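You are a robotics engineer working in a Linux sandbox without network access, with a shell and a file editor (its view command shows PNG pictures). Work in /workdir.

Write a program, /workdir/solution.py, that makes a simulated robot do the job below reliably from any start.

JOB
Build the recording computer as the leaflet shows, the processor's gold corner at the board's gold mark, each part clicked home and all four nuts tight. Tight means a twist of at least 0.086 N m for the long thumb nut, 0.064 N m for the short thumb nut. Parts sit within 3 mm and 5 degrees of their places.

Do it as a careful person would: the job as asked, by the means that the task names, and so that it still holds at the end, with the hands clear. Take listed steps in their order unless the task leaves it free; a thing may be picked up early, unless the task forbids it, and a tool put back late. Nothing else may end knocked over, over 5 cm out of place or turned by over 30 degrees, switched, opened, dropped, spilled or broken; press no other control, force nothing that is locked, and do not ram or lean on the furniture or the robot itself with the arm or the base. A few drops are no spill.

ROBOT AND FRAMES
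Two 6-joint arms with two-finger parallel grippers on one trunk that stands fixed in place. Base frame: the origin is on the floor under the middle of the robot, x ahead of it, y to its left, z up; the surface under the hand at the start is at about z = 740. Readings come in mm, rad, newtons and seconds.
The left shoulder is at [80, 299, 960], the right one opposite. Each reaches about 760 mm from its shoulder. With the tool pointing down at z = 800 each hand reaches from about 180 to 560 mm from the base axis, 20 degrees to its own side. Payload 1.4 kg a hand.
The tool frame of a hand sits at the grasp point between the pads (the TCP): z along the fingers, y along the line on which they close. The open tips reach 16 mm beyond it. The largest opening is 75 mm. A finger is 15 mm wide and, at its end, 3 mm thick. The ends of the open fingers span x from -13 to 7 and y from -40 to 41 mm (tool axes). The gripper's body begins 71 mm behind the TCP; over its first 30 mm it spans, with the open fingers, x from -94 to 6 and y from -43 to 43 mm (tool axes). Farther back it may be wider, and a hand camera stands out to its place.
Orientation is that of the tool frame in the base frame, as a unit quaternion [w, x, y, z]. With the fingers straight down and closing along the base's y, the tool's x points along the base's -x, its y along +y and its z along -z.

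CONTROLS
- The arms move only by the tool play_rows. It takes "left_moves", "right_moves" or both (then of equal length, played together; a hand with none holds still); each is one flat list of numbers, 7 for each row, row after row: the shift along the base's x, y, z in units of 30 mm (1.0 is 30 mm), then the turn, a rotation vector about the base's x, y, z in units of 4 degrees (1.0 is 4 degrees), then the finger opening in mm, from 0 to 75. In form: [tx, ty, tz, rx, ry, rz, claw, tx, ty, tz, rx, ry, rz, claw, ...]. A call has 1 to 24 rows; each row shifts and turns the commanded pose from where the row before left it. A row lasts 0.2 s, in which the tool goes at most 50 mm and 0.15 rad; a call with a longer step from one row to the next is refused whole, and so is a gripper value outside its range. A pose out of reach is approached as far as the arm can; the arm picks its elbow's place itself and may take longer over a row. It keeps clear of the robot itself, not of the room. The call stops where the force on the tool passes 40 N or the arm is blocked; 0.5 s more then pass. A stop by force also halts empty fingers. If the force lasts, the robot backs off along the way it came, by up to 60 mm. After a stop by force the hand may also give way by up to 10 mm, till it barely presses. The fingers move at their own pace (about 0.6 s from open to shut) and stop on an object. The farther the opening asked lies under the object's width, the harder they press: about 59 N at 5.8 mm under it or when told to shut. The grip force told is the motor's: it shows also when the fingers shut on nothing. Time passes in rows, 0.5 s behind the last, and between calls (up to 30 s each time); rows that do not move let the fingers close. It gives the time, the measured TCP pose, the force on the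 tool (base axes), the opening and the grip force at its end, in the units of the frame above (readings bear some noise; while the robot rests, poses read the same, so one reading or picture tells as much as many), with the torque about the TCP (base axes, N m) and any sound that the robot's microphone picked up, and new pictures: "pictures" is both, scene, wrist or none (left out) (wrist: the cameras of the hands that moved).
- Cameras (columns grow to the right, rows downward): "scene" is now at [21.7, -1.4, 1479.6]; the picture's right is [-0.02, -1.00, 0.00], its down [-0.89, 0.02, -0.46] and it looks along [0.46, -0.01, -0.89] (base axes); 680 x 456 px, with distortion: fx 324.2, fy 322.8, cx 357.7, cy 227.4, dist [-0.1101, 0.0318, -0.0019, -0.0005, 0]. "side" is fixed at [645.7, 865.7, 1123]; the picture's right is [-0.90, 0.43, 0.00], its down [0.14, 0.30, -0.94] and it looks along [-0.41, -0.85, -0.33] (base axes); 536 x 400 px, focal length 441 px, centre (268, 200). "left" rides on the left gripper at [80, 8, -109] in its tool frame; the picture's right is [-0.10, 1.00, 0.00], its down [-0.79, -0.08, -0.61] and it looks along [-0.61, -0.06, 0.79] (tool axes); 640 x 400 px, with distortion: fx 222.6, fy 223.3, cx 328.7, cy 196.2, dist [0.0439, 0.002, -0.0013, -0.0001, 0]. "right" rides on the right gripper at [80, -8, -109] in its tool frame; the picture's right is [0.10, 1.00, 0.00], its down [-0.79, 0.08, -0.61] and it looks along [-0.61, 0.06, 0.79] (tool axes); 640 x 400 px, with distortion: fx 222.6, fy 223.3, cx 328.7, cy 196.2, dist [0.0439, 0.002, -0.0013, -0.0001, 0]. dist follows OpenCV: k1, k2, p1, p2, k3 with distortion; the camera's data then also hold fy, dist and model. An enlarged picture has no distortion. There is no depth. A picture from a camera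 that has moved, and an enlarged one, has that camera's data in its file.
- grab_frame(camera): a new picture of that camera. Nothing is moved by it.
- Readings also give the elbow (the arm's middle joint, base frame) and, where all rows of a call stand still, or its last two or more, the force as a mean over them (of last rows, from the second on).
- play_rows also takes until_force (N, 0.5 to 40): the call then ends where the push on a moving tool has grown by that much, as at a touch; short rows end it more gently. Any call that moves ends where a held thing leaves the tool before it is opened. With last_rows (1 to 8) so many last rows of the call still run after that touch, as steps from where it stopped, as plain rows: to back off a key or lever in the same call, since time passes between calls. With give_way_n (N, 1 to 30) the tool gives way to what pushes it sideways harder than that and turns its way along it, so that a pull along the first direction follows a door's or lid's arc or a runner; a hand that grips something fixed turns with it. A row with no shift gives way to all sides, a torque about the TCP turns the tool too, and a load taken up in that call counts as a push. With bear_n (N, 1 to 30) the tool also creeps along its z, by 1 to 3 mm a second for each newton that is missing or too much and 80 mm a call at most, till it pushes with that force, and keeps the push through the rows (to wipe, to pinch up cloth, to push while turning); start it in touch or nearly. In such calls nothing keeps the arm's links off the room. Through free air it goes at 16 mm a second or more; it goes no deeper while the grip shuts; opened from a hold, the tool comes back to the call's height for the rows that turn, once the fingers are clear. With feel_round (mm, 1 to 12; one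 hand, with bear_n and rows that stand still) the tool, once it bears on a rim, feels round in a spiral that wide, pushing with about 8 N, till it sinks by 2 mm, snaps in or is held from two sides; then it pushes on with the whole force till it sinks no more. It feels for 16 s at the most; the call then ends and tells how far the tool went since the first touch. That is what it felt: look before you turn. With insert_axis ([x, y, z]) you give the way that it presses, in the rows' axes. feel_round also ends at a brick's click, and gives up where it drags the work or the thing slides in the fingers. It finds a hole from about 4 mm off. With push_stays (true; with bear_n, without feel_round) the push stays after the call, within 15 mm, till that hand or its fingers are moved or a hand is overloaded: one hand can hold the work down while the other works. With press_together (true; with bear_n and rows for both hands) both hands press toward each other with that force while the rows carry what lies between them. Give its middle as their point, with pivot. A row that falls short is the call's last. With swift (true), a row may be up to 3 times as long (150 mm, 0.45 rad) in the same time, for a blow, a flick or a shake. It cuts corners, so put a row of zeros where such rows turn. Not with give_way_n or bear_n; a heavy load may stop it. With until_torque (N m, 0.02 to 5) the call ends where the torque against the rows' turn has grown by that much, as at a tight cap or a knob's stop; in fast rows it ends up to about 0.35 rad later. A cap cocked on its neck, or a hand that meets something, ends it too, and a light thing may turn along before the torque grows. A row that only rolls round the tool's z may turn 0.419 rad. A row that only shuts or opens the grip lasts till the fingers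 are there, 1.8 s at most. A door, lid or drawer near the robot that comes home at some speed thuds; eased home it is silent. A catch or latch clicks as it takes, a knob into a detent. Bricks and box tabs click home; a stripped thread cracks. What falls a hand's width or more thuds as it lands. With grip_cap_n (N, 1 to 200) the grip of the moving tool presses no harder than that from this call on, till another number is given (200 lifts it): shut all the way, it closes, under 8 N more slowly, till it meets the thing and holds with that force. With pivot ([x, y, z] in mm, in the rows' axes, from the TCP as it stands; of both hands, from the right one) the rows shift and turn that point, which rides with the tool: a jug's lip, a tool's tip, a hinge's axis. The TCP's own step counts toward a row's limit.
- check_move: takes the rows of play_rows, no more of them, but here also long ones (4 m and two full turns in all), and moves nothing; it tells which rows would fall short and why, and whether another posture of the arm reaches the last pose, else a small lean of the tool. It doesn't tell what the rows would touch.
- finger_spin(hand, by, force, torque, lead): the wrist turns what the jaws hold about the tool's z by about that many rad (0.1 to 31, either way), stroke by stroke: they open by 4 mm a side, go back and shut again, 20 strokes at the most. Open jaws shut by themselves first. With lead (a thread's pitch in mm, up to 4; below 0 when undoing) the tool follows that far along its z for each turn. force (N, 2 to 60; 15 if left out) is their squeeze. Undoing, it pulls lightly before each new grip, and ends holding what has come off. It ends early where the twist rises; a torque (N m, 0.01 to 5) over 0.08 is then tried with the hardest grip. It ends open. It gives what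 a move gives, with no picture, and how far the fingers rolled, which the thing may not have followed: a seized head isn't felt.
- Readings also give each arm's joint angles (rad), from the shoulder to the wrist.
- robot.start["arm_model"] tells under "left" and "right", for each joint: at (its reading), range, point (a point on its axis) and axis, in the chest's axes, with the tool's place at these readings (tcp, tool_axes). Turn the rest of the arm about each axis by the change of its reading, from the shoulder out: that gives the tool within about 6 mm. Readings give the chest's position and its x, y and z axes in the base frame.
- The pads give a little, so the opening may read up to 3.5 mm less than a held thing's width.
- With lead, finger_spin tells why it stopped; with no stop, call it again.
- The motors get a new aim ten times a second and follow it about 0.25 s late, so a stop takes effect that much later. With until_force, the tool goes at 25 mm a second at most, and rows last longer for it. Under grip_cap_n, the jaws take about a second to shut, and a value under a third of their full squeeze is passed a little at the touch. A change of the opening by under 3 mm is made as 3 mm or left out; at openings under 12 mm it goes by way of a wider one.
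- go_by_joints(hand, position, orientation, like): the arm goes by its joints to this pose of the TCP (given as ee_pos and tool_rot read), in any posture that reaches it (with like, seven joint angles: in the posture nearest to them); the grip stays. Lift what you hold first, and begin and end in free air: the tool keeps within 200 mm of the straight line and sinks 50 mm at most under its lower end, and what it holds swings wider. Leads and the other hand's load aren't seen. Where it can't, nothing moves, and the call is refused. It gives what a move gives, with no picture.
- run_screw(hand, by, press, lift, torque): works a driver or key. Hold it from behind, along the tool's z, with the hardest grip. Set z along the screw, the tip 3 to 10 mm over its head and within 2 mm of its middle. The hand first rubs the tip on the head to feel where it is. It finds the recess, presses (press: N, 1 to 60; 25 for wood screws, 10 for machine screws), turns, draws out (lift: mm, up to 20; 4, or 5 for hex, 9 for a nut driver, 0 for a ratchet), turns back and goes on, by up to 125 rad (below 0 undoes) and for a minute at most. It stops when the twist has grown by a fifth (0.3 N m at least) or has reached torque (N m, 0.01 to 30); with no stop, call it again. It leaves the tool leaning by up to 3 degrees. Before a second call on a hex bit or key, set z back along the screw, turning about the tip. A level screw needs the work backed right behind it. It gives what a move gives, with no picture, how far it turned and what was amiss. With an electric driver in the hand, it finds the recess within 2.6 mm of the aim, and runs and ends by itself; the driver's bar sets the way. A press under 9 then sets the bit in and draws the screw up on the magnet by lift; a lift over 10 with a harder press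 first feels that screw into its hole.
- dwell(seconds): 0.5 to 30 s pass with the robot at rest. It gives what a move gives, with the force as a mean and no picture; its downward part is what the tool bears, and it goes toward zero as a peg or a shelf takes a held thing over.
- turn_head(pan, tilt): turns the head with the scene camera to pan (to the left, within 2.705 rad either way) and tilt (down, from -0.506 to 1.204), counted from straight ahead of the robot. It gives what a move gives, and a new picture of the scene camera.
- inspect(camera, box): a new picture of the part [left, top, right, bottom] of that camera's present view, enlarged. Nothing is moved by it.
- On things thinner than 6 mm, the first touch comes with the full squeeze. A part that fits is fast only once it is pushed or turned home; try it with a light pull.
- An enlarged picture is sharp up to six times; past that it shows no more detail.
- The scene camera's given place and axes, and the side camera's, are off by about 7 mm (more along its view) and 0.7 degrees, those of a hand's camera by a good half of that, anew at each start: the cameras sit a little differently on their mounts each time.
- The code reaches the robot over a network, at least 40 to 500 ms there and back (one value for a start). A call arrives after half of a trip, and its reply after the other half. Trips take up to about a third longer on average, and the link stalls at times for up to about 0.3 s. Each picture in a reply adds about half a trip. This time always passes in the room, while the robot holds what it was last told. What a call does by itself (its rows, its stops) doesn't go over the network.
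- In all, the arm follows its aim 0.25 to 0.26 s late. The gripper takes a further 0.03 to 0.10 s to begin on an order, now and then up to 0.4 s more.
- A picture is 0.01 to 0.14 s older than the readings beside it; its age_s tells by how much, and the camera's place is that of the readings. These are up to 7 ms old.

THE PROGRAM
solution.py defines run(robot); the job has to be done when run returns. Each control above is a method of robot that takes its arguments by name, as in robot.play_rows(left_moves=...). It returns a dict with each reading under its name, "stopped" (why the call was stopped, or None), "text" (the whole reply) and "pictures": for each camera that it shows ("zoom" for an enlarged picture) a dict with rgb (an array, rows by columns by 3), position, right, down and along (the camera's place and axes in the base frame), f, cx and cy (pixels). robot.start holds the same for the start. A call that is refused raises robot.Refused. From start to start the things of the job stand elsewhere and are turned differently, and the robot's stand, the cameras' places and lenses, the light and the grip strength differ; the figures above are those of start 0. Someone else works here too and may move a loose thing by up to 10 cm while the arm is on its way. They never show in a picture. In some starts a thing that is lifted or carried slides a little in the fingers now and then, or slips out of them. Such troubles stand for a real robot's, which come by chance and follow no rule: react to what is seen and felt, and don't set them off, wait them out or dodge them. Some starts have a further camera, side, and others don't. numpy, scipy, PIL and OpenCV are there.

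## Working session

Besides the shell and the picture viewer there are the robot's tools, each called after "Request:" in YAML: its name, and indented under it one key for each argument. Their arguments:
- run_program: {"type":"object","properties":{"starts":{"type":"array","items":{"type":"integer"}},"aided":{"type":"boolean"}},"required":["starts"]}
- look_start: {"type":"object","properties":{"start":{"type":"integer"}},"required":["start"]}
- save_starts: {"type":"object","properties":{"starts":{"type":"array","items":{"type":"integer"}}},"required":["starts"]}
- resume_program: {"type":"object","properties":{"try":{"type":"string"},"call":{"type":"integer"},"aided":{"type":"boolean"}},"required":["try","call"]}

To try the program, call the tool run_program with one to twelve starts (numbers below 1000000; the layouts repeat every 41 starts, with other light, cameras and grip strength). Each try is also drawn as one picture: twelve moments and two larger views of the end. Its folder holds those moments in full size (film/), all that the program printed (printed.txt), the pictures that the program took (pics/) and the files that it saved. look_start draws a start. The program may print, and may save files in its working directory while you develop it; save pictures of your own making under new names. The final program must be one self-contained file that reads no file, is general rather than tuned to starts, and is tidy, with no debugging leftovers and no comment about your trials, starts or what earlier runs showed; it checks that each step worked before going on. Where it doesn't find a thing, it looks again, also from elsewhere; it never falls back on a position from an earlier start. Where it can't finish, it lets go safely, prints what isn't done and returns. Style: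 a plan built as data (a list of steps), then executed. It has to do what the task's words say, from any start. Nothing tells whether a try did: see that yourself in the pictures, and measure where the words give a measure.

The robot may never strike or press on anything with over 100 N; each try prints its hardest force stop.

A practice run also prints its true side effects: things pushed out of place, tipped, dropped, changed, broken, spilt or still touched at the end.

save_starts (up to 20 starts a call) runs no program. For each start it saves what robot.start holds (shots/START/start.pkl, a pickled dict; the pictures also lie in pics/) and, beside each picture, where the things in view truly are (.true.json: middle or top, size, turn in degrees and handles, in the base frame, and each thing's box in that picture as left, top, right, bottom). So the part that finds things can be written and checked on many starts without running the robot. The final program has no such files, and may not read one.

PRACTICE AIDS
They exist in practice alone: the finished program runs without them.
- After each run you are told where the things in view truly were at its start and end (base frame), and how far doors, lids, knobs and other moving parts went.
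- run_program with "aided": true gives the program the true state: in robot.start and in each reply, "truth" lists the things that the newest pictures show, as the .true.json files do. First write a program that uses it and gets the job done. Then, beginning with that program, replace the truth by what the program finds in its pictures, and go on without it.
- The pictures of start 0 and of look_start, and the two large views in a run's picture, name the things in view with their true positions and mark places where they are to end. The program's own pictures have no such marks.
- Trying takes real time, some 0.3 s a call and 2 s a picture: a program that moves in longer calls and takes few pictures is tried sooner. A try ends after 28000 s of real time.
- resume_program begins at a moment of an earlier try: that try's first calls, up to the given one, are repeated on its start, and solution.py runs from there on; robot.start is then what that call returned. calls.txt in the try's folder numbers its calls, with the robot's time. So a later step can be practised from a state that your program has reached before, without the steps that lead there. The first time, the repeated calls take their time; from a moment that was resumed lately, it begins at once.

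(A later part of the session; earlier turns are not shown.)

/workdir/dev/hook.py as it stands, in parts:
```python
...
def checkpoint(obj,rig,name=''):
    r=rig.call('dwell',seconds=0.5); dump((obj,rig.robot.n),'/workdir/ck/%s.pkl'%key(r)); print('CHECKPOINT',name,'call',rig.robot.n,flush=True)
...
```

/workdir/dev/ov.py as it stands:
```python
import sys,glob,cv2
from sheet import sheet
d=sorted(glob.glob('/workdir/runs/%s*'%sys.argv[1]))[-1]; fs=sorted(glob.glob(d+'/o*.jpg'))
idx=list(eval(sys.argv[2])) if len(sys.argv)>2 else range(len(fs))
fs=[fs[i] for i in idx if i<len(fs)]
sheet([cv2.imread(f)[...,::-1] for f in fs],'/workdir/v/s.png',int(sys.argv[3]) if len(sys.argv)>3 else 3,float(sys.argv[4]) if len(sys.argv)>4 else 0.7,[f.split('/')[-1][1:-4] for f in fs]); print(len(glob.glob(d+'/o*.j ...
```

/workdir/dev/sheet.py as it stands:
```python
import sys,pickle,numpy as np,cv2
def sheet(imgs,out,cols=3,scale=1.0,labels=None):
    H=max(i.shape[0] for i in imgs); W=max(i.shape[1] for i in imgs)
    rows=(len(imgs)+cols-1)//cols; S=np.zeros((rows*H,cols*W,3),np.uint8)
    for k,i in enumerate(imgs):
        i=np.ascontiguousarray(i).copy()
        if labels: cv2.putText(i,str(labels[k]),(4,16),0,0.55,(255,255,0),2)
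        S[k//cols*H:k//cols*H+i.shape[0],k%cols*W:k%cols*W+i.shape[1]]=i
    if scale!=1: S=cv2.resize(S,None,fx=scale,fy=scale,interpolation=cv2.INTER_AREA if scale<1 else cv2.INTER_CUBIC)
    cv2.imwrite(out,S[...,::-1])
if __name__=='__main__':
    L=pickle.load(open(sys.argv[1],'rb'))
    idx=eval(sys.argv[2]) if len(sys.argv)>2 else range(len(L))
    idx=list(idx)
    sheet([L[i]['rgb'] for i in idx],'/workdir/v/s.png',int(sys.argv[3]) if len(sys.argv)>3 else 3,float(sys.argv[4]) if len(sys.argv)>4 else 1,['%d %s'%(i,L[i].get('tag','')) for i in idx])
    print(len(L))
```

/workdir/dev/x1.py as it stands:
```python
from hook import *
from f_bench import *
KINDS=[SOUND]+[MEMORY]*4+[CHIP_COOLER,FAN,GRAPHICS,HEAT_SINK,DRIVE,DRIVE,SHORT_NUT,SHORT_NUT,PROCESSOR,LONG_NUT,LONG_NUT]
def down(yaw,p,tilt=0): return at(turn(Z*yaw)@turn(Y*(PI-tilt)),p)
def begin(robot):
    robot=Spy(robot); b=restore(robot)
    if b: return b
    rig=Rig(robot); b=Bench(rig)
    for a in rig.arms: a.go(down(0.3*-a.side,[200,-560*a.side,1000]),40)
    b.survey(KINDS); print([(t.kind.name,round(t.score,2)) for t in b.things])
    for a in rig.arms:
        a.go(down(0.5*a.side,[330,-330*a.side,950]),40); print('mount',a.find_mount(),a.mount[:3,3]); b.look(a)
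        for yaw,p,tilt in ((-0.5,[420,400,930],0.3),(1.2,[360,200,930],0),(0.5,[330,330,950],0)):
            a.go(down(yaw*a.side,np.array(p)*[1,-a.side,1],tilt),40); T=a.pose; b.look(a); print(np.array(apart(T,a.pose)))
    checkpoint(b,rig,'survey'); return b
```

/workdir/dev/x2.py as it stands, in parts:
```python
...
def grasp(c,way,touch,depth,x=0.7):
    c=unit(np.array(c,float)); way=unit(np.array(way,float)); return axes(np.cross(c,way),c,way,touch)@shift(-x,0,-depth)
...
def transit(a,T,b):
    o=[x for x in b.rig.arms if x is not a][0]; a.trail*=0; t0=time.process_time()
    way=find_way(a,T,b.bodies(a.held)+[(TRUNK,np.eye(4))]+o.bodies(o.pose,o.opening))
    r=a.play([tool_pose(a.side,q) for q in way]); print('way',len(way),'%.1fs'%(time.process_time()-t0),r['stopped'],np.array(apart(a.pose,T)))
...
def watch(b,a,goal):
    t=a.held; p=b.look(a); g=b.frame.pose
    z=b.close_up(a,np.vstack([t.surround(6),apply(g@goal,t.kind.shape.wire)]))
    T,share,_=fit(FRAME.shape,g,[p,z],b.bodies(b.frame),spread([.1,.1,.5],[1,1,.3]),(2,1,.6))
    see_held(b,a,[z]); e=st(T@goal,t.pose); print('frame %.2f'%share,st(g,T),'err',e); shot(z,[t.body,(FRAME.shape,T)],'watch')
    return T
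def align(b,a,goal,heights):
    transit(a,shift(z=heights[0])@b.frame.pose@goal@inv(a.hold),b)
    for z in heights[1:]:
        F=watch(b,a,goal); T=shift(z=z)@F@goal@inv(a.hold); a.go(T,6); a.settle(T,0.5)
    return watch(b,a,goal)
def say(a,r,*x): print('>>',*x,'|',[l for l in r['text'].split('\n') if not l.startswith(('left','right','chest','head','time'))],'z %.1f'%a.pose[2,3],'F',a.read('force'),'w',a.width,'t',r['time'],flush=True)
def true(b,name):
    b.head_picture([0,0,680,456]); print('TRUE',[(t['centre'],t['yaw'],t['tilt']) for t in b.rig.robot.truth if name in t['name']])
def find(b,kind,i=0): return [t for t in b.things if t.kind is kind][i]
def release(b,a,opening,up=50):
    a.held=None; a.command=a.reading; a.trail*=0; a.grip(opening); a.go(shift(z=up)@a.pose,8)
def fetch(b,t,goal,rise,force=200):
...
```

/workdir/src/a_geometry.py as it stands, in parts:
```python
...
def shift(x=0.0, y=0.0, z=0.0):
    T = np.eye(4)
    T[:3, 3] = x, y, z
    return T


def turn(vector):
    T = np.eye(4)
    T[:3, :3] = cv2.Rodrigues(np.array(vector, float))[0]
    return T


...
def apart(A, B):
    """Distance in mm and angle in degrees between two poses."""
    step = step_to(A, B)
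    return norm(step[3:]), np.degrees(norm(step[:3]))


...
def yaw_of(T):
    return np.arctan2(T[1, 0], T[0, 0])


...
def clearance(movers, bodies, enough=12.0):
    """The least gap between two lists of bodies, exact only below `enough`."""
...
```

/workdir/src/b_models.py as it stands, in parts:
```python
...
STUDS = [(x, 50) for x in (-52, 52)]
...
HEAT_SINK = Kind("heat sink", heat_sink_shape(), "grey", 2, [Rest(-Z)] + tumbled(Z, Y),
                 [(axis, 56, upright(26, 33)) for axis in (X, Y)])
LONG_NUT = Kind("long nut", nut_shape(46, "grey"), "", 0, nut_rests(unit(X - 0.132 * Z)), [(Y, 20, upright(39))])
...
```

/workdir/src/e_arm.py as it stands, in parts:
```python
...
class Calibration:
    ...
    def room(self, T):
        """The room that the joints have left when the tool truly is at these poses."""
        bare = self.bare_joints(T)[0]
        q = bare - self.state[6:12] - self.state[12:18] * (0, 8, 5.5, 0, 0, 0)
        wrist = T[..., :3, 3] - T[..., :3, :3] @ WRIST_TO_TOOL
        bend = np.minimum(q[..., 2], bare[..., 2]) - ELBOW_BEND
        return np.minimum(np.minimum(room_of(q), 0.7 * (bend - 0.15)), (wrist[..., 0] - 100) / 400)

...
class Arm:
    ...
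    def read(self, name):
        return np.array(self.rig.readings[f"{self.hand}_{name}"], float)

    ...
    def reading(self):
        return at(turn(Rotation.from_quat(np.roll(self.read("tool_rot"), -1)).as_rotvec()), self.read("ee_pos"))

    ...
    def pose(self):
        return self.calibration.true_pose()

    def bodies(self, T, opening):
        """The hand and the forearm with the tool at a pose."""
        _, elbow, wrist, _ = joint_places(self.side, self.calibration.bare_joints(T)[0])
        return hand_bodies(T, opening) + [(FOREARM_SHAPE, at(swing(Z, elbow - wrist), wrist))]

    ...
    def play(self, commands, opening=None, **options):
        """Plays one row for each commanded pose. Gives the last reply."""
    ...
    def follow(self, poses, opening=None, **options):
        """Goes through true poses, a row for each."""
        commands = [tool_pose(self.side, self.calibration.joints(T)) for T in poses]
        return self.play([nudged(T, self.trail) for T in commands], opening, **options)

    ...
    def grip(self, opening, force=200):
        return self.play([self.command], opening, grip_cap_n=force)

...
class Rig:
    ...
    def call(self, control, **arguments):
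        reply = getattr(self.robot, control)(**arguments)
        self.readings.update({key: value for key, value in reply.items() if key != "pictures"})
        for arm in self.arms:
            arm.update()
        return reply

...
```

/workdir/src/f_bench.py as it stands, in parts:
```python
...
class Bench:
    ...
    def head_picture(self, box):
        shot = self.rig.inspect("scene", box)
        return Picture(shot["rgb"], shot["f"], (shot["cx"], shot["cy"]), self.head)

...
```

Request:
resume_program:
  try: "015_start0"
  call: 119
  aided: true

```text
start 0: the program ran to its end; ended at 264 s after 60 calls; force stops 0; side effects: none; picture: runs/017_start0/film.png
truly, at the start (base frame, mm): open computer frame middle [380.0, 40.0, 791.0], turned -89.0 degrees; processor middle [437.0, -381.0, 769.0], turned -66.0 degrees; heat sink middle [447.0, -242.0, 760.0], turned 163.0 degrees; long thumb nut middle [221.0, -200.0, 773.0], turned 39.0 degrees; long thumb nut middle [250.0, -271.0, 773.0], turned 56.0 degrees; cooling fan middle [556.0, -251.0, 750.0], turned -92.0 degrees; memory stick middle [521.0, 365.0, 766.0], turned -94.0 degrees; memory stick middle [518.0, 331.0, 766.0], turned -94.0 degrees; memory stick middle [515.0, 299.0, 766.0], turned -94.0 degrees; memory stick middle [513.0, 267.0, 766.0], turned -94.0 degrees; chip cooler middle [613.0, -114.0, 750.0], turned -8.0 degrees; graphics card middle [330.0, 373.0, 780.0], turned -85.0 degrees; sound card middle [270.0, 387.0, 779.0], turned -85.0 degrees; short thumb nut middle [343.0, -302.0, 748.0], turned -158.0 degrees; short thumb nut middle [322.0, -401.0, 748.0], turned -3.0 degrees; drive middle [458.0, -428.0, 795.0], turned -66.0 degrees
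truly, at the end (base frame, mm): open computer frame middle [380.0, 40.0, 791.0], turned -89.0 degrees; processor middle [430.0, 59.0, 774.0], turned -90.0 degrees; heat sink middle [431.0, 59.0, 797.0], turned 91.0 degrees; long thumb nut middle [221.0, -200.0, 773.0], turned 39.0 degrees; long thumb nut middle [250.0, -271.0, 773.0], turned 56.0 degrees; cooling fan middle [556.0, -251.0, 750.0], turned -92.0 degrees; memory stick middle [521.0, 365.0, 766.0], turned -94.0 degrees; memory stick middle [518.0, 331.0, 766.0], turned -94.0 degrees; memory stick middle [515.0, 299.0, 766.0], turned -94.0 degrees; memory stick middle [513.0, 267.0, 766.0], turned -94.0 degrees; chip cooler middle [613.0, -114.0, 750.0], turned -8.0 degrees; graphics card middle [330.0, 373.0, 780.0], turned -85.0 degrees; sound card middle [270.0, 387.0, 779.0], turned -85.0 degrees; short thumb nut middle [322.0, -401.0, 748.0], turned -3.0 degrees; drive middle [458.0, -428.0, 795.0], turned -66.0 degrees; drive middle [472.0, -461.0, 795.0], turned -66.0 degrees
>> | ['the right tool went since the first touch: [0.3, 0.0, -0.2]'] z 789.2 F [-2.9 -5.7  9.7] w 37.8 t 178.4
held 0.83 [ 0.32  2.24 -0.22  0.27  0.   -0.37] sd [0.08 0.36 0.32]
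frame 0.80 [ 0.03 -0.03 -0.    0.01  0.34 -0.39] err [-0.99  0.37 -0.44 -0.29 -0.67  0.54]
>> 20 | [] z 788.9 F [-0.1 -3.6 18.8] w 37.8 t 181.3
>> 28 | [] z 787.2 F [-0.9 -3.8 28.2] w 37.8 t 183.2
TRUE [([430.0, 59.0, 774.0], -90.0, 0)]
CHECKPOINT cpu call 128
heat sink R15 R15 0.1837650695677996
way 22 0.4s None [21.97  1.11]
see heat sink 0.76 [-0.01 -0.12  0.11  0.32 -0.07 -0.41]
see heat sink 0.78 [-0.08  0.05  0.   -0.08 -0.26 -0.11]
at [ 0.27  0.01 -0.06  0.03  0.16  0.2 ]
grip 55.9 59.4
held 0.70 [ 0.05 -0.08  0.08 -0.28 -0.03  1.07] sd [0.1  0.19 0.19]
way 31 0.7s None [19.04  1.33]
held 0.75 [-0.03 -0.04  0.05 -0.29  0.02  1.11] sd [0.19 0.09 0.18]
frame 0.78 [-0.04  0.05 -0.08 -0.42  0.01  0.5 ] err [-1.07 -0.58  0.69  4.24  2.6  26.7 ]
held 0.72 [-0.2   0.02  0.08 -0.24  0.14  1.03] sd [0.18 0.09 0.18]
frame 0.79 [-0.03  0.07 -0.01 -0.45  0.04  0.61] err [-0.09  0.33  0.04 -0.61 -2.   20.65]
held 0.73 [-0.15 -0.01  0.1  -0.21  0.12  0.9 ] sd [0.18 0.09 0.18]
frame 0.77 [-0.05  0.05 -0.06 -0.37 -0.08  0.65] err [-0.2  -0.03 -0.09 -0.39 -0.22 16.64]
CHECKPOINT aligned heat sink call 164
>> feel | ['the right tool went since the first touch: [0.2, 0.7, -0.1]'] z 811.7 F [-2.9 -3.7  8.6] w 55.9 t 250.2
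held 0.73 [-0.17  0.11  0.08 -0.23  0.1   1.12] sd [0.19 0.09 0.18]
frame 0.75 [-0.01  0.09 -0.09 -0.73 -0.07  0.4 ] err [ 0.03 -0.21 -0.39  1.12  0.82 -1.78]
>> 20 | [] z 813.1 F [ 0.5  1.6 17.9] w 55.9 t 253.2
held 0.73 [-0.2   0.13  0.06 -0.21  0.11  1.11] sd [0.19 0.1  0.18]
frame 0.74 [-0.02  0.09 -0.02 -0.61 -0.03  0.37] err [ 0.39 -0.53  0.04  1.51  1.27 -1.93]
>> 28 | [] z 812.8 F [-3.4 -3.7 25. ] w 55.9 t 256.1
held 0.72 [-0.17  0.68  0.03  0.09  0.08  0.99] sd [0.2  0.1  0.18]
frame 0.74 [ 0.02  0.14  0.01 -0.83  0.23  0.08] err [ 0.45 -0.17  0.24  1.85  1.25 -2.11]
TRUE [([431.0, 59.0, 797.0], 91.0, 0)]
see heat sink 0.71 [ 0.06  0.51  0.22  1.03  1.11 -0.73]
seat err [-0.51  0.07  0.22 -1.1   1.04 -0.73]
CHECKPOINT done heat sink call 179
```

```bash
cd /workdir; cat > solution.py <<'E'
import sys; sys.path.insert(0,'/workdir/dev')
from x2 import *
def run(robot):
    b=begin(robot); L,a=b.rig.arms
    def pr(r,n): say(a,r,n,a.reading[:3,3])
    pr(a.play([a.command]),'still'); print('cmd',a.command[:3,3])
    pr(a.play([a.command]*2,bear_n=12,feel_round=3,insert_axis=[0,0,-1]),'feel')
    pr(b.rig.call('dwell',seconds=1),'dwell')
    pr(a.play([a.command]),'still')
    pr(a.play([shift(z=5)@a.command]),'up5')
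    pr(a.play([shift(z=5)@a.command]),'up5')
    pr(a.play([a.command]*6,bear_n=25,insert_axis=[0,0,-1]),'bear')
    pr(b.rig.call('dwell',seconds=1),'dwell')
    pr(a.play([a.command]),'still')
    for k in range(5): pr(a.play([shift(z=3)@a.command]),'up3')
    pr(a.go(shift(z=-30)@a.pose,2,until_force=20),'until')
    pr(b.rig.call('dwell',seconds=1),'dwell')
    pr(a.play([a.command]),'still')
    for k in range(4): pr(a.play([shift(z=3)@a.command]),'up3')
E
```

```text
(no output)
```

Request:
resume_program:
  try: "017_start0"
  call: 164

```text
start 0: the program ran to its end; ended at 272 s after 21 calls; force stops 0; side effects: rig sink is still touched; picture: runs/018_start0/film.png
truly, at the start (base frame, mm): open computer frame middle [380.0, 40.0, 791.0], turned -89.0 degrees; processor middle [437.0, -381.0, 769.0], turned -66.0 degrees; heat sink middle [447.0, -242.0, 760.0], turned 163.0 degrees; long thumb nut middle [221.0, -200.0, 773.0], turned 39.0 degrees; long thumb nut middle [250.0, -271.0, 773.0], turned 56.0 degrees; cooling fan middle [556.0, -251.0, 750.0], turned -92.0 degrees; memory stick middle [521.0, 365.0, 766.0], turned -94.0 degrees; memory stick middle [518.0, 331.0, 766.0], turned -94.0 degrees; memory stick middle [515.0, 299.0, 766.0], turned -94.0 degrees; memory stick middle [513.0, 267.0, 766.0], turned -94.0 degrees; chip cooler middle [613.0, -114.0, 750.0], turned -8.0 degrees; graphics card middle [330.0, 373.0, 780.0], turned -85.0 degrees; sound card middle [270.0, 387.0, 779.0], turned -85.0 degrees; short thumb nut middle [343.0, -302.0, 748.0], turned -158.0 degrees; short thumb nut middle [322.0, -401.0, 748.0], turned -3.0 degrees; drive middle [458.0, -428.0, 795.0], turned -66.0 degrees
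truly, at the end (base frame, mm): open computer frame middle [380.0, 40.0, 791.0], turned -89.0 degrees; processor middle [430.0, 59.0, 774.0], turned -90.0 degrees; heat sink middle [431.0, 60.0, 804.0], turned 90.0 degrees; long thumb nut middle [221.0, -200.0, 773.0], turned 39.0 degrees; long thumb nut middle [250.0, -271.0, 773.0], turned 56.0 degrees; cooling fan middle [556.0, -251.0, 750.0], turned -92.0 degrees; memory stick middle [521.0, 365.0, 766.0], turned -94.0 degrees; memory stick middle [518.0, 331.0, 766.0], turned -94.0 degrees; memory stick middle [515.0, 299.0, 766.0], turned -94.0 degrees; memory stick middle [513.0, 267.0, 766.0], turned -94.0 degrees; chip cooler middle [613.0, -114.0, 750.0], turned -8.0 degrees; graphics card middle [330.0, 373.0, 780.0], turned -85.0 degrees; sound card middle [270.0, 387.0, 779.0], turned -85.0 degrees; short thumb nut middle [322.0, -401.0, 748.0], turned -3.0 degrees; drive middle [458.0, -428.0, 795.0], turned -66.0 degrees; drive middle [472.0, -461.0, 795.0], turned -66.0 degrees
>> still [427.5  56.3 834.7] | [] z 832.0 F [ 2.5  2.2 -2. ] w 55.9 t 232.4
cmd [426.08  52.86 856.03]
>> feel [427.5  58.1 814.3] | ['the right tool went since the first touch: [-0.1, 0.7, 0.1]'] z 811.8 F [-3.8 -5.4  7.8] w 55.9 t 251.1
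>> dwell [427.6  58.3 814.3] | [] z 811.8 F [-2.2 -3.3  8. ] w 55.9 t 252.7
>> still [427.6  58.3 814.3] | [] z 811.8 F [-2.  -3.   8.5] w 55.9 t 253.6
>> up5 [428.   58.9 815.2] | [] z 812.7 F [-4.4 -4.5  2. ] w 55.9 t 254.5
>> up5 [427.9  59.2 817.2] | [] z 814.7 F [-3.9 -4.2 -3.7] w 55.9 t 255.4
>> bear [426.9  58.6 811.8] | [] z 809.5 F [ 0.3  0.2 21.5] w 55.9 t 257.3
>> dwell [426.9  58.6 811.8] | [] z 809.5 F [ 0.4  0.5 22.1] w 55.9 t 259.0
>> still [426.9  58.6 811.8] | [] z 809.5 F [ 0.3  0.4 21.9] w 55.9 t 259.9
>> up3 [427.5  58.5 812.2] | [] z 809.9 F [-3.3 -4.8 17.1] w 55.9 t 260.8
>> up3 [427.   59.1 813.1] | [] z 810.8 F [-3.7 -5.  12.1] w 55.9 t 261.7
>> up3 [427.   59.4 813.8] | [] z 811.5 F [-0.7 -1.1 10.1] w 55.9 t 262.6
>> up3 [427.   59.5 814.2] | [] z 811.9 F [-0.3 -0.7  8.4] w 55.9 t 263.4
>> up3 [427.4  59.5 815. ] | [] z 812.7 F [-5.2 -5.9  2.4] w 55.9 t 264.4
>> until [426.3  59.  815.5] | ["stopped in row 1 (right hand): the force on the tool changed by as much as was asked; the commanded pose now lies on the row's line, as far along as the tool got"] z 813.2 F [-0.4 -1.5  1. ] w 55.9 t 265.8
>> dwell [426.7  58.9 815.4] | [] z 813.1 F [-3.8 -3.9  1.8] w 55.9 t 267.5
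>> still [426.7  59.  815.4] | [] z 813.1 F [-2.9 -3.6  1.8] w 55.9 t 268.4
>> up3 [427.4  59.7 817.2] | [] z 815.0 F [-2.6 -2.1 -0.9] w 55.9 t 269.3
>> up3 [428.   59.2 817.8] | [] z 815.6 F [ 2.2  2.4 -3. ] w 55.9 t 270.2
>> up3 [428.2  59.3 820.2] | [] z 818.0 F [-3.5 -4.4 -2.7] w 55.9 t 271.1
>> up3 [428.2  59.5 822.7] | [] z 820.5 F [-3.8 -4.3 -2.7] w 55.9 t 271.9
```

```bash
cd /workdir
python3 - <<'E'
p='/workdir/dev/x2.py'; s=open(p).read()
s=s.replace("if x is not a][0]; a.trail*=0;","if x is not a][0]; a.trail*=0; a.command=a.reading;")
s=s.replace("    a.held=None; a.command=a.reading; a.trail*=0;","    relieve(a); a.held=None; a.command=a.reading; a.trail*=0;")
s+='''
def relieve(a):
    f=a.read('force')[2]
    if f>5: say(a,a.play([shift(z=min(40,4+1.3*f))@a.command],until_force=2),'relieve')
    a.command=a.reading; a.trail*=0
'''
open(p,'w').write(s)
E
cat > solution.py <<'E'
import sys; sys.path.insert(0,'/workdir/dev')
from x2 import *
def run(robot):
    b=begin(robot); L,a=b.rig.arms
    find(b,HEAT_SINK).pose=b.frame.pose@shift(0,50,36.6)
    a.command=a.reading; a.go(shift(z=20)@a.pose)
    t=find(b,LONG_NUT,1); goal=shift(*STUDS[1],43.6); rise=14
    a,goal,w=fetch(b,t,goal,rise)
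    align(b,a,goal,(rise+30,rise+8,rise+2)); a.goal=goal; checkpoint(b,b.rig,'aligned '+t.kind.name)
    say(a,a.go(shift(z=-25)@a.pose,1.5,until_force=7),'down'); watch(b,a,goal)
    r=a.play([a.command]*2,bear_n=8,feel_round=2,insert_axis=[0,0,-1]); say(a,r,'feel'); watch(b,a,goal); relieve(a); true(b,'long')
    checkpoint(b,b.rig,'on'); print(b.rig.readings["%s joints allow a turn about the tool's z of"%a.hand])
    for k in range(3):
        r=b.rig.call('finger_spin',hand=a.hand,by=6.3,force=15,lead=0.7,torque=0.11); say(a,r,'spin'); true(b,'long')
E
```

```text
(no output)
```

Request:
resume_program:
  try: "017_start0"
  call: 179
  aided: true

```text
start 0: the program ran to its end; ended at 405 s after 50 calls; force stops 0; side effects: none; picture: runs/019_start0/film.png
truly, at the start (base frame, mm): open computer frame middle [380.0, 40.0, 791.0], turned -89.0 degrees; processor middle [437.0, -381.0, 769.0], turned -66.0 degrees; heat sink middle [447.0, -242.0, 760.0], turned 163.0 degrees; long thumb nut middle [221.0, -200.0, 773.0], turned 39.0 degrees; long thumb nut middle [250.0, -271.0, 773.0], turned 56.0 degrees; cooling fan middle [556.0, -251.0, 750.0], turned -92.0 degrees; memory stick middle [521.0, 365.0, 766.0], turned -94.0 degrees; memory stick middle [518.0, 331.0, 766.0], turned -94.0 degrees; memory stick middle [515.0, 299.0, 766.0], turned -94.0 degrees; memory stick middle [513.0, 267.0, 766.0], turned -94.0 degrees; chip cooler middle [613.0, -114.0, 750.0], turned -8.0 degrees; graphics card middle [330.0, 373.0, 780.0], turned -85.0 degrees; sound card middle [270.0, 387.0, 779.0], turned -85.0 degrees; short thumb nut middle [343.0, -302.0, 748.0], turned -158.0 degrees; short thumb nut middle [322.0, -401.0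, 748.0], turned -3.0 degrees; drive middle [458.0, -428.0, 795.0], turned -66.0 degrees
truly, at the end (base frame, mm): open computer frame middle [380.0, 40.0, 791.0], turned -89.0 degrees; processor middle [430.0, 59.0, 774.0], turned -90.0 degrees; heat sink middle [431.0, 60.0, 797.0], turned 91.0 degrees; long thumb nut middle [221.0, -200.0, 773.0], turned 39.0 degrees; long thumb nut middle [430.0, 6.0, 811.0], turned 19.0 degrees; cooling fan middle [556.0, -251.0, 750.0], turned -92.0 degrees; memory stick middle [521.0, 365.0, 766.0], turned -94.0 degrees; memory stick middle [518.0, 331.0, 766.0], turned -94.0 degrees; memory stick middle [515.0, 299.0, 766.0], turned -94.0 degrees; memory stick middle [513.0, 267.0, 766.0], turned -94.0 degrees; chip cooler middle [613.0, -114.0, 750.0], turned -8.0 degrees; graphics card middle [330.0, 373.0, 780.0], turned -85.0 degrees; sound card middle [270.0, 387.0, 779.0], turned -85.0 degrees; short thumb nut middle [343.0, -302.0, 748.0], turned -158.0 degrees; drive middle [458.0, -428.0, 795.0], turned -66.0 degrees; drive middle [472.0, -461.0, 795.0], turned -66.0 degrees
long nut R0 R0 0.0006009777751451173
way 36 0.4s None [0.85 0.37]
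see long nut 0.72 [-0.9  -1.   -0.3  -0.27  2.33  5.73]
see long nut 0.78 [ 0.27  0.39 -0.09 -1.1   0.53  1.77]
at [-0.16  0.13  0.08 -0.26  0.29 -0.12]
grip 18.7 58.8
held 0.74 [-0.35  0.97  0.01  1.33  0.3  -1.41] sd [0.57 0.36 0.75]
way 35 0.6s None [3.57 0.57]
held 0.82 [-0.29  1.01  0.01  1.48  0.26 -1.59] sd [0.33 0.48 0.74]
frame 0.82 [-0.02 -0.08 -0.02  0.17 -0.44 -0.09] err [-0.28  0.18 -0.31  0.94 -0.92 40.93]
held 0.82 [-0.24  1.02  0.    1.49  0.23 -1.58] sd [0.32 0.48 0.74]
frame 0.81 [-0.04 -0.06 -0.04  0.12 -0.61 -0.19] err [ 0.13 -0.13 -0.23  1.49 -0.43 23.03]
held 0.84 [-0.19  1.    0.    1.47  0.2  -1.57] sd [0.3  0.43 0.73]
frame 0.81 [ 0.02 -0.11 -0.04  0.27 -0.31 -0.13] err [-0.37  0.08  0.04  0.14  0.12 14.62]
CHECKPOINT aligned long nut call 214
>> down | ["stopped in row 2 (right hand): the force on the tool changed by as much as was asked; the commanded pose now lies on the row's line, as far along as the tool got"] z 846.6 F [-2.5 -2.2 -0.1] w 18.7 t 310.4
held 0.85 [-0.15  0.99  0.    1.42  0.17 -1.53] sd [0.3  0.44 0.72]
frame 0.82 [-0.01 -0.13  0.06 -0.43 -0.38 -0.17] err [-0.43  0.09 -0.06  0.81  0.55 14.61]
>> feel | ['the right tool went since the first touch: [-0.1, 0.0, -0.4]'] z 834.4 F [ 6.3 -1.1  9.4] w 18.7 t 329.4
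held 0.84 [-0.18  2.23  0.01  2.22  0.18 -1.94] sd [0.31 0.45 0.72]
frame 0.79 [-0.01 -0.03 -0.15  0.24 -0.32 -0.25] err [ 0.37  0.29 -0.35  0.47  0.04  3.17]
>> relieve | ["stopped in row 1 (right hand): the force on the tool changed by as much as was asked; the commanded pose now lies on the row's line, as far along as the tool got"] z 836.6 F [0.9 0.1 1.2] w 18.7 t 331.7
TRUE [([221.0, -200.0, 773.0], 39.0, 0), ([430.0, 6.0, 811.0], 26.0, 0)]
CHECKPOINT on call 223
[0.349, -1.396]
>> spin | ['fingers rolled: 0.052', 'strokes: 3', 'stopped: the arm has no room for the strokes'] z 835.3 F [-1.3 -0.4  0.7] w 18.5 t 357.4
TRUE [([221.0, -200.0, 773.0], 39.0, 0), ([430.0, 6.0, 811.0], 25.0, 0)]
>> spin | ['fingers rolled: 0.052', 'strokes: 3', 'stopped: the arm has no room for the strokes'] z 835.4 F [-0.9 -0.2 -0.8] w 18.1 t 381.8
TRUE [([221.0, -200.0, 773.0], 39.0, 0), ([430.0, 6.0, 811.0], 27.0, 0)]
>> spin | ['fingers rolled: 0.017', 'strokes: 1', 'stopped: the grip shut on nothing'] z 832.2 F [-0.8 -0.2 -0.1] w 0.0 t 404.5
TRUE [([221.0, -200.0, 773.0], 39.0, 0), ([430.0, 6.0, 811.0], 19.0, 0)]
```

```bash
cd /workdir; python3 dev/ov.py 019 "range(0,9)" 3 0.7
```

```text
8
```

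View /workdir/v/s.png

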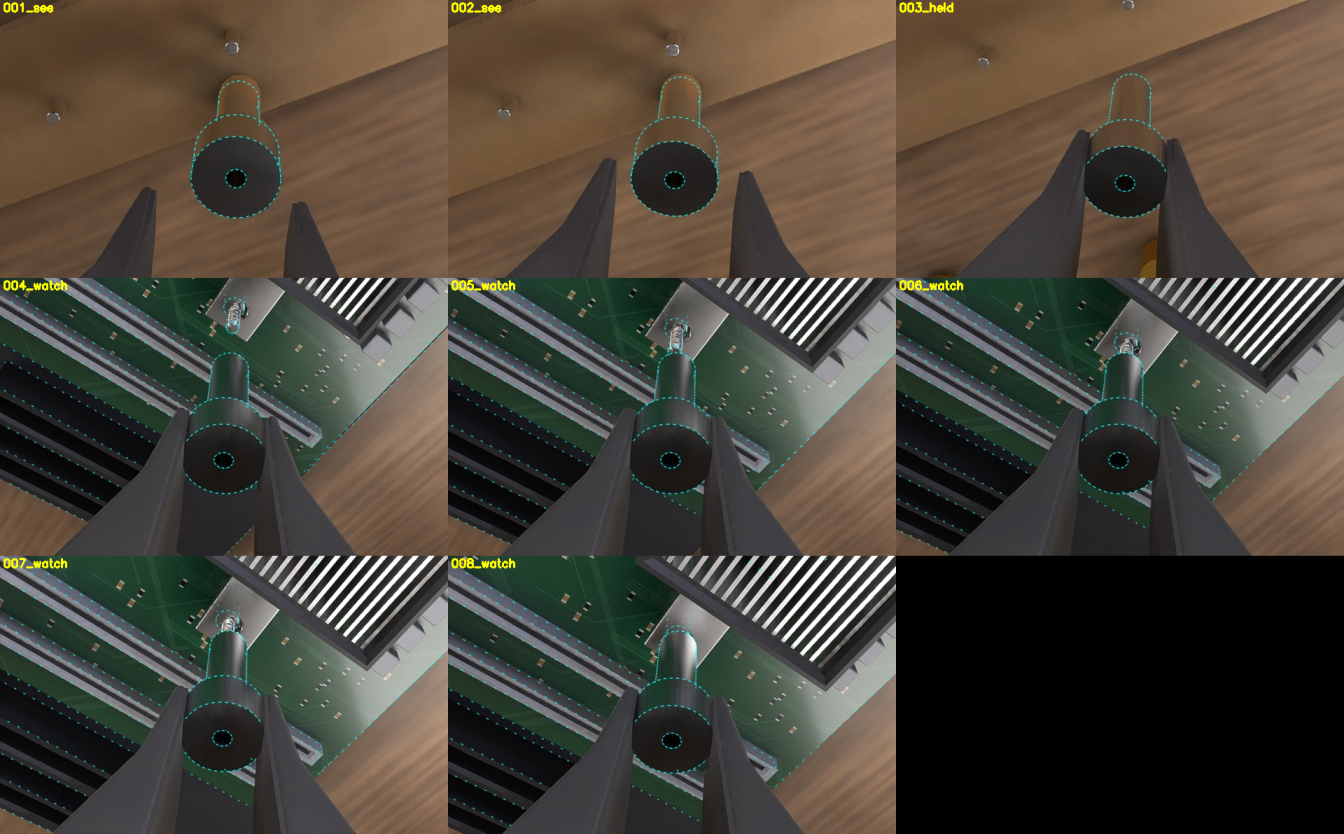

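```bash
cd /workdir; cat >> dev/x2.py <<'E'
def around(T,P,phi): return shift(*P)@turn(Z*phi)@shift(*-P)@T
def span(b,a,t,T,P):
    obs=b.bodies(t)+[(TRUNK,np.eye(4))]; out=[]
    for s in (1,-1):
        phi=0
        while abs(phi)<2.5:
            U=around(T,P,phi+s*0.1)
            if a.calibration.room(U)<0.05 or clearance(a.bodies(U,32),obs,3)<2: break
            phi+=s*0.1
        out.append(phi)
    return out
def nut(b,t):
    b.head_picture([0,0,680,456]); c=[x for x in b.rig.robot.truth if 'nut' in x['name'] and norm(x['centre']-t.middle)<15]
    return (c[0]['centre'][2],c[0]['yaw'],c[0]['tilt']) if c else None
def stroke(b,a,t,T,P,hi,lo,force,dz=0):
    T=shift(z=dz)@T; n=int(np.ceil((hi-lo)/0.12)); phis=np.linspace(hi,lo,n+1)
    now=yaw_of(a.pose@inv(T)); m=int(np.ceil(abs(hi-now)/0.12))+1
    a.follow([around(T,P,f) for f in np.linspace(now,hi,m+1)[1:]],30); a.grip(0,force)
    r=a.follow([around(T,P,f) for f in phis[1:]]); s=[l for l in r['text'].split('\n') if not l.startswith(('left','right','chest','head','time'))]
    out=(s,'F',a.read('force'),'M',a.read('wrist_torque'),'g',a.read('gripper_force'),a.width,'dz %.1f'%(a.pose[2,3]-T[2,3])); a.grip(30); print(force,'%.0f'%np.degrees(hi-lo),nut(b,t),*out,r['time'],flush=True)
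E
cat > solution.py <<'E'
import sys; sys.path.insert(0,'/workdir/dev')
from x2 import *
def run(robot):
    b=begin(robot); L,a=b.rig.arms; t=a.held; a.held=None; a.grip(30)
    t.pose=b.frame.pose@shift(*STUDS[1],48); P=t.pose[:3,3].copy()
    G=grasp(Y,-Z,(0,0,39),12); T=min([t.pose@turn(Z*f)@G for f in np.arange(0,6.3,.05)],key=lambda U:apart(U,a.pose)[1])
    hi,lo=span(b,a,t,T,P); print(hi,lo,nut(b,t))
    for k in range(16): stroke(b,a,t,T,P,hi,lo,10,-1-k*0.2)
    a.x=(t,T,P,hi,lo); checkpoint(b,b.rig,'turned')
E
```

```text
(no output)
```

Request:
resume_program:
  try: "019_start0"
  call: 223
  aided: true

```text
start 0: the program ran to its end; ended at 494 s after 83 calls; force stops 0; side effects: none; picture: runs/020_start0/film.png
truly, at the start (base frame, mm): open computer frame middle [380.0, 40.0, 791.0], turned -89.0 degrees; processor middle [437.0, -381.0, 769.0], turned -66.0 degrees; heat sink middle [447.0, -242.0, 760.0], turned 163.0 degrees; long thumb nut middle [221.0, -200.0, 773.0], turned 39.0 degrees; long thumb nut middle [250.0, -271.0, 773.0], turned 56.0 degrees; cooling fan middle [556.0, -251.0, 750.0], turned -92.0 degrees; memory stick middle [521.0, 365.0, 766.0], turned -94.0 degrees; memory stick middle [518.0, 331.0, 766.0], turned -94.0 degrees; memory stick middle [515.0, 299.0, 766.0], turned -94.0 degrees; memory stick middle [513.0, 267.0, 766.0], turned -94.0 degrees; chip cooler middle [613.0, -114.0, 750.0], turned -8.0 degrees; graphics card middle [330.0, 373.0, 780.0], turned -85.0 degrees; sound card middle [270.0, 387.0, 779.0], turned -85.0 degrees; short thumb nut middle [343.0, -302.0, 748.0], turned -158.0 degrees; short thumb nut middle [322.0, -401.0, 748.0], turned -3.0 degrees; drive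 middle [458.0, -428.0, 795.0], turned -66.0 degrees
truly, at the end (base frame, mm): open computer frame middle [380.0, 40.0, 791.0], turned -89.0 degrees; processor middle [430.0, 59.0, 774.0], turned -90.0 degrees; heat sink middle [431.0, 60.0, 797.0], turned 91.0 degrees; long thumb nut middle [221.0, -200.0, 773.0], turned 39.0 degrees; long thumb nut middle [430.0, 6.0, 808.0], turned -160.0 degrees; cooling fan middle [556.0, -251.0, 750.0], turned -92.0 degrees; memory stick middle [521.0, 365.0, 766.0], turned -94.0 degrees; memory stick middle [518.0, 331.0, 766.0], turned -94.0 degrees; memory stick middle [515.0, 299.0, 766.0], turned -94.0 degrees; memory stick middle [513.0, 267.0, 766.0], turned -94.0 degrees; chip cooler middle [613.0, -114.0, 750.0], turned -8.0 degrees; graphics card middle [330.0, 373.0, 780.0], turned -85.0 degrees; sound card middle [270.0, 387.0, 779.0], turned -85.0 degrees; short thumb nut middle [343.0, -302.0, 748.0], turned -158.0 degrees; drive middle [458.0, -428.0, 795.0], turned -66.0 degrees; drive middle [472.0, -461.0, 795.0], turned -66.0 degrees
1.0999999999999999 -0.30000000000000004 (811.0, 26.0, 0)
10 80 (811.0, -55.0, 0) [] F [6.5 5.2 0. ] M [-0.07  0.12  0.06] g 12.0 18.3 dz -2.3 342.9
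10 80 (811.0, -136.0, 0) [] F [5.9 2.9 1.8] M [-0.11 -0.01  0.05] g 12.1 18.9 dz -0.6 353.1
10 80 (810.0, 144.0, 0) [] F [1.7 0.8 1. ] M [-0.07 -0.06  0.05] g 9.8 19.3 dz -1.5 362.8
10 80 (810.0, 66.0, 0) [] F [6.6 4.5 0.3] M [-0.11  0.04  0.02] g 9.7 19.1 dz -0.4 372.2
10 80 (810.0, -10.0, 0) [] F [4.3 3.1 1.6] M [-0.15  0.04  0.07] g 5.7 18.3 dz -1.2 382.2
10 80 (810.0, -91.0, 0) [] F [4.  1.2 2.7] M [-0.02 -0.08  0.04] g 12.1 18.9 dz -0.5 392.2
10 80 (810.0, -171.0, 0) [] F [-1.  -0.3 -0.1] M [-0.06 -0.06  0.02] g 9.9 19.5 dz -2.5 401.6
10 80 (810.0, 111.0, 0) [] F [6.1 3.3 0.3] M [-0.11  0.05 -0.04] g 9.6 19.1 dz -0.1 411.2
10 80 (809.0, 32.0, 0) [] F [ 7.3  3.6 -0.2] M [-0.13  0.16 -0.02] g 11.1 18.3 dz -1.4 421.9
10 80 (809.0, -48.0, 0) [] F [3.7 2.8 0.3] M [-0.03 -0.02  0.04] g 12.3 18.5 dz -1.0 432.0
10 80 (809.0, -128.0, 0) [] F [4.2 2.  1.5] M [ 0.   -0.1   0.06] g 11.1 19.3 dz -2.1 441.7
10 80 (809.0, 154.0, 0) [] F [4.3 1.8 2.5] M [-0.03 -0.12  0.02] g 11.8 19.1 dz -1.3 452.0
10 80 (809.0, 77.0, 0) [] F [5.  3.5 0. ] M [-0.14  0.08  0.01] g 10.9 18.3 dz -0.2 461.9
10 80 (809.0, -3.0, 0) [] F [4.2 3.1 1.1] M [-0.07  0.07  0.04] g 9.6 18.7 dz -1.1 471.8
10 80 (809.0, -83.0, 0) [] F [3.7 1.7 0.5] M [ 0.01 -0.1   0.03] g 10.0 19.5 dz -2.0 481.5
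10 80 (808.0, -160.0, 0) [] F [3.7 2.4 0.3] M [-0.02  0.03  0.01] g 10.0 19.1 dz -1.3 491.4
CHECKPOINT turned call 306
```

```bash
cd /workdir; cat > solution.py <<'E'
import sys; sys.path.insert(0,'/workdir/dev')
from x2 import *
def run(robot):
    b=begin(robot); L,a=b.rig.arms; t,T,P,hi,lo=a.x; last=nut(b,t)[1]; n=0
    for k in range(20):
        stroke(b,a,t,T,P,hi,lo,4,-4); y=nut(b,t)[1]; d=(last-y)%360; last=y
        if d<10 or d>350: break
    checkpoint(b,b.rig,'seated')
    for f in (4,6,8,10,14,18,24,30,40,60,60): stroke(b,a,t,T,P,hi,lo,f,-4)
E
```

```text
(no output)
```

Request:
resume_program:
  try: "020_start0"
  call: 306
  aided: true

```text
start 0: the program ran to its end; ended at 780 s after 159 calls; force stops 0; side effects: none; picture: runs/021_start0/film.png
truly, at the start (base frame, mm): open computer frame middle [380.0, 40.0, 791.0], turned -89.0 degrees; processor middle [437.0, -381.0, 769.0], turned -66.0 degrees; heat sink middle [447.0, -242.0, 760.0], turned 163.0 degrees; long thumb nut middle [221.0, -200.0, 773.0], turned 39.0 degrees; long thumb nut middle [250.0, -271.0, 773.0], turned 56.0 degrees; cooling fan middle [556.0, -251.0, 750.0], turned -92.0 degrees; memory stick middle [521.0, 365.0, 766.0], turned -94.0 degrees; memory stick middle [518.0, 331.0, 766.0], turned -94.0 degrees; memory stick middle [515.0, 299.0, 766.0], turned -94.0 degrees; memory stick middle [513.0, 267.0, 766.0], turned -94.0 degrees; chip cooler middle [613.0, -114.0, 750.0], turned -8.0 degrees; graphics card middle [330.0, 373.0, 780.0], turned -85.0 degrees; sound card middle [270.0, 387.0, 779.0], turned -85.0 degrees; short thumb nut middle [343.0, -302.0, 748.0], turned -158.0 degrees; short thumb nut middle [322.0,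 -401.0, 748.0], turned -3.0 degrees; drive middle [458.0, -428.0, 795.0], turned -66.0 degrees
truly, at the end (base frame, mm): open computer frame middle [380.0, 40.0, 791.0], turned -89.0 degrees; processor middle [430.0, 59.0, 774.0], turned -89.0 degrees; heat sink middle [431.0, 59.0, 797.0], turned 91.0 degrees; long thumb nut middle [221.0, -200.0, 773.0], turned 39.0 degrees; long thumb nut middle [430.0, 6.0, 806.0], turned -63.0 degrees; cooling fan middle [556.0, -251.0, 750.0], turned -92.0 degrees; memory stick middle [521.0, 365.0, 766.0], turned -94.0 degrees; memory stick middle [518.0, 331.0, 766.0], turned -94.0 degrees; memory stick middle [515.0, 299.0, 766.0], turned -94.0 degrees; memory stick middle [513.0, 267.0, 766.0], turned -94.0 degrees; chip cooler middle [613.0, -114.0, 750.0], turned -8.0 degrees; graphics card middle [330.0, 373.0, 780.0], turned -85.0 degrees; sound card middle [270.0, 387.0, 779.0], turned -85.0 degrees; short thumb nut middle [343.0, -302.0, 748.0], turned -158.0 degrees; drive middle [458.0, -428.0, 795.0], turned -66.0 degrees; drive middle [472.0, -461.0, 795.0], turned -66.0 degrees
[-0.05 -0.09  0.1 ] g 4.7 18.5 dz -2.0 502.7
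4 80 (808.0, 45.0, 0) [] F [5.5 4.  0.1] M [-0.07 -0.05  0.04] g 5.3 19.1 dz -0.6 513.2
4 80 (808.0, -35.0, 0) [] F [4.2 2.  0.6] M [ 0.   -0.09  0.02] g 7.9 19.5 dz -1.3 522.7
4 80 (808.0, -112.0, 0) [] F [3.9 2.  3.3] M [-0.04 -0.04  0.05] g 6.6 19.1 dz -0.6 532.9
4 80 (808.0, 170.0, 0) [] F [ 4.9  3.5 -0.2] M [-0.01 -0.07  0.02] g 6.6 18.3 dz -1.0 543.5
4 80 (807.0, 90.0, 0) [] F [6.4 2.1 2. ] M [0.   0.06 0.05] g 5.3 19.1 dz -0.8 553.9
4 80 (807.0, 10.0, 0) [] F [4.3 0.8 1.1] M [ 0.01 -0.11  0.02] g 7.3 19.5 dz -1.1 564.9
4 80 (807.0, -67.0, 0) [] F [7.2 3.  0.7] M [0.   0.07 0.06] g 7.3 19.1 dz -0.5 575.2
4 80 (807.0, -145.0, 0) [] F [4.4 2.7 1.1] M [-0.09 -0.07 -0.01] g 6.6 18.3 dz -1.5 586.0
4 80 (807.0, 134.0, 0) [] F [5.9 3.7 0.3] M [-0.09  0.04  0.05] g 5.8 18.9 dz -1.0 596.8
4 80 (807.0, 54.0, 0) [] F [2.8 1.2 0.4] M [-0.02 -0.09  0.05] g 6.9 19.5 dz -1.9 607.5
4 80 (807.0, -24.0, 0) [] F [-4.2 -4.2 -0.2] M [ 0.06 -0.02  0.03] g 7.1 19.3 dz -2.1 617.7
4 80 (806.0, -100.0, 0) [] F [2.5 1.3 0. ] M [-0.03 -0.09  0.03] g 6.0 18.3 dz -1.5 627.7
4 80 (806.0, 179.0, 0) [] F [3.1 3.1 1. ] M [-0.09 -0.05  0.05] g 6.5 19.1 dz -0.4 638.0
4 80 (806.0, 100.0, 0) [] F [ 4.5  3.1 -0.8] M [-0.03 -0.07  0.06] g 7.2 19.5 dz -1.4 648.7
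4 80 (806.0, 46.0, 0) [] F [5.7 2.2 1.7] M [-0.07  0.03  0.06] g 6.7 19.3 dz -1.2 659.4
4 80 (806.0, 38.0, 0) [] F [ 3.7  3.4 -1.4] M [ 0.01 -0.01  0.12] g 7.2 18.5 dz -1.8 670.7
CHECKPOINT seated call 410
4 80 (806.0, 33.0, 0) [] F [ 1.1  0.8 -0.1] M [-0.03  0.    0.  ] g 5.4 18.5 dz -2.6 682.2
6 80 (806.0, 25.0, 0) [] F [2.6 2.4 0. ] M [-0.01 -0.01 -0.01] g 3.4 19.3 dz -1.8 692.3
8 80 (806.0, 24.0, 0) [] F [3.8 2.6 0.1] M [-0.04 -0.02  0.02] g 4.0 19.3 dz -2.8 701.9
10 80 (806.0, 21.0, 0) [] F [ 4.3  1.4 -0.5] M [ 0.07 -0.04  0.09] g 10.9 19.3 dz -2.4 712.1
14 80 (806.0, 20.0, 0) [] F [7.2 3.6 1.9] M [-0.09  0.06  0.07] g 16.2 19.1 dz -1.3 722.0
18 80 (806.0, 16.0, 0) [] F [ 5.   3.3 -0.1] M [-0.08  0.03  0.2 ] g 20.4 19.1 dz -1.9 732.0
24 80 (806.0, 4.0, 0) [] F [3.7 1.4 1. ] M [-0.05  0.03  0.19] g 26.6 18.7 dz -1.5 742.3
30 80 (806.0, -4.0, 0) [] F [5.1 1.  0.2] M [-0.08  0.    0.32] g 27.6 18.1 dz -2.3 751.4
40 80 (806.0, -17.0, 0) [] F [ 0.  -0.9  0.8] M [ 0.02 -0.09  0.09] g 31.6 18.3 dz -0.9 760.7
60 80 (806.0, -61.0, 0) [] F [0.9 0.4 0.5] M [-0.13  0.    0.32] g 58.4 18.1 dz -2.2 769.8
60 80 (806.0, -63.0, 0) [] F [ 1.  -0.6 -0.2] M [-0.24  0.01  0.39] g 59.0 18.5 dz -1.4 778.6
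```

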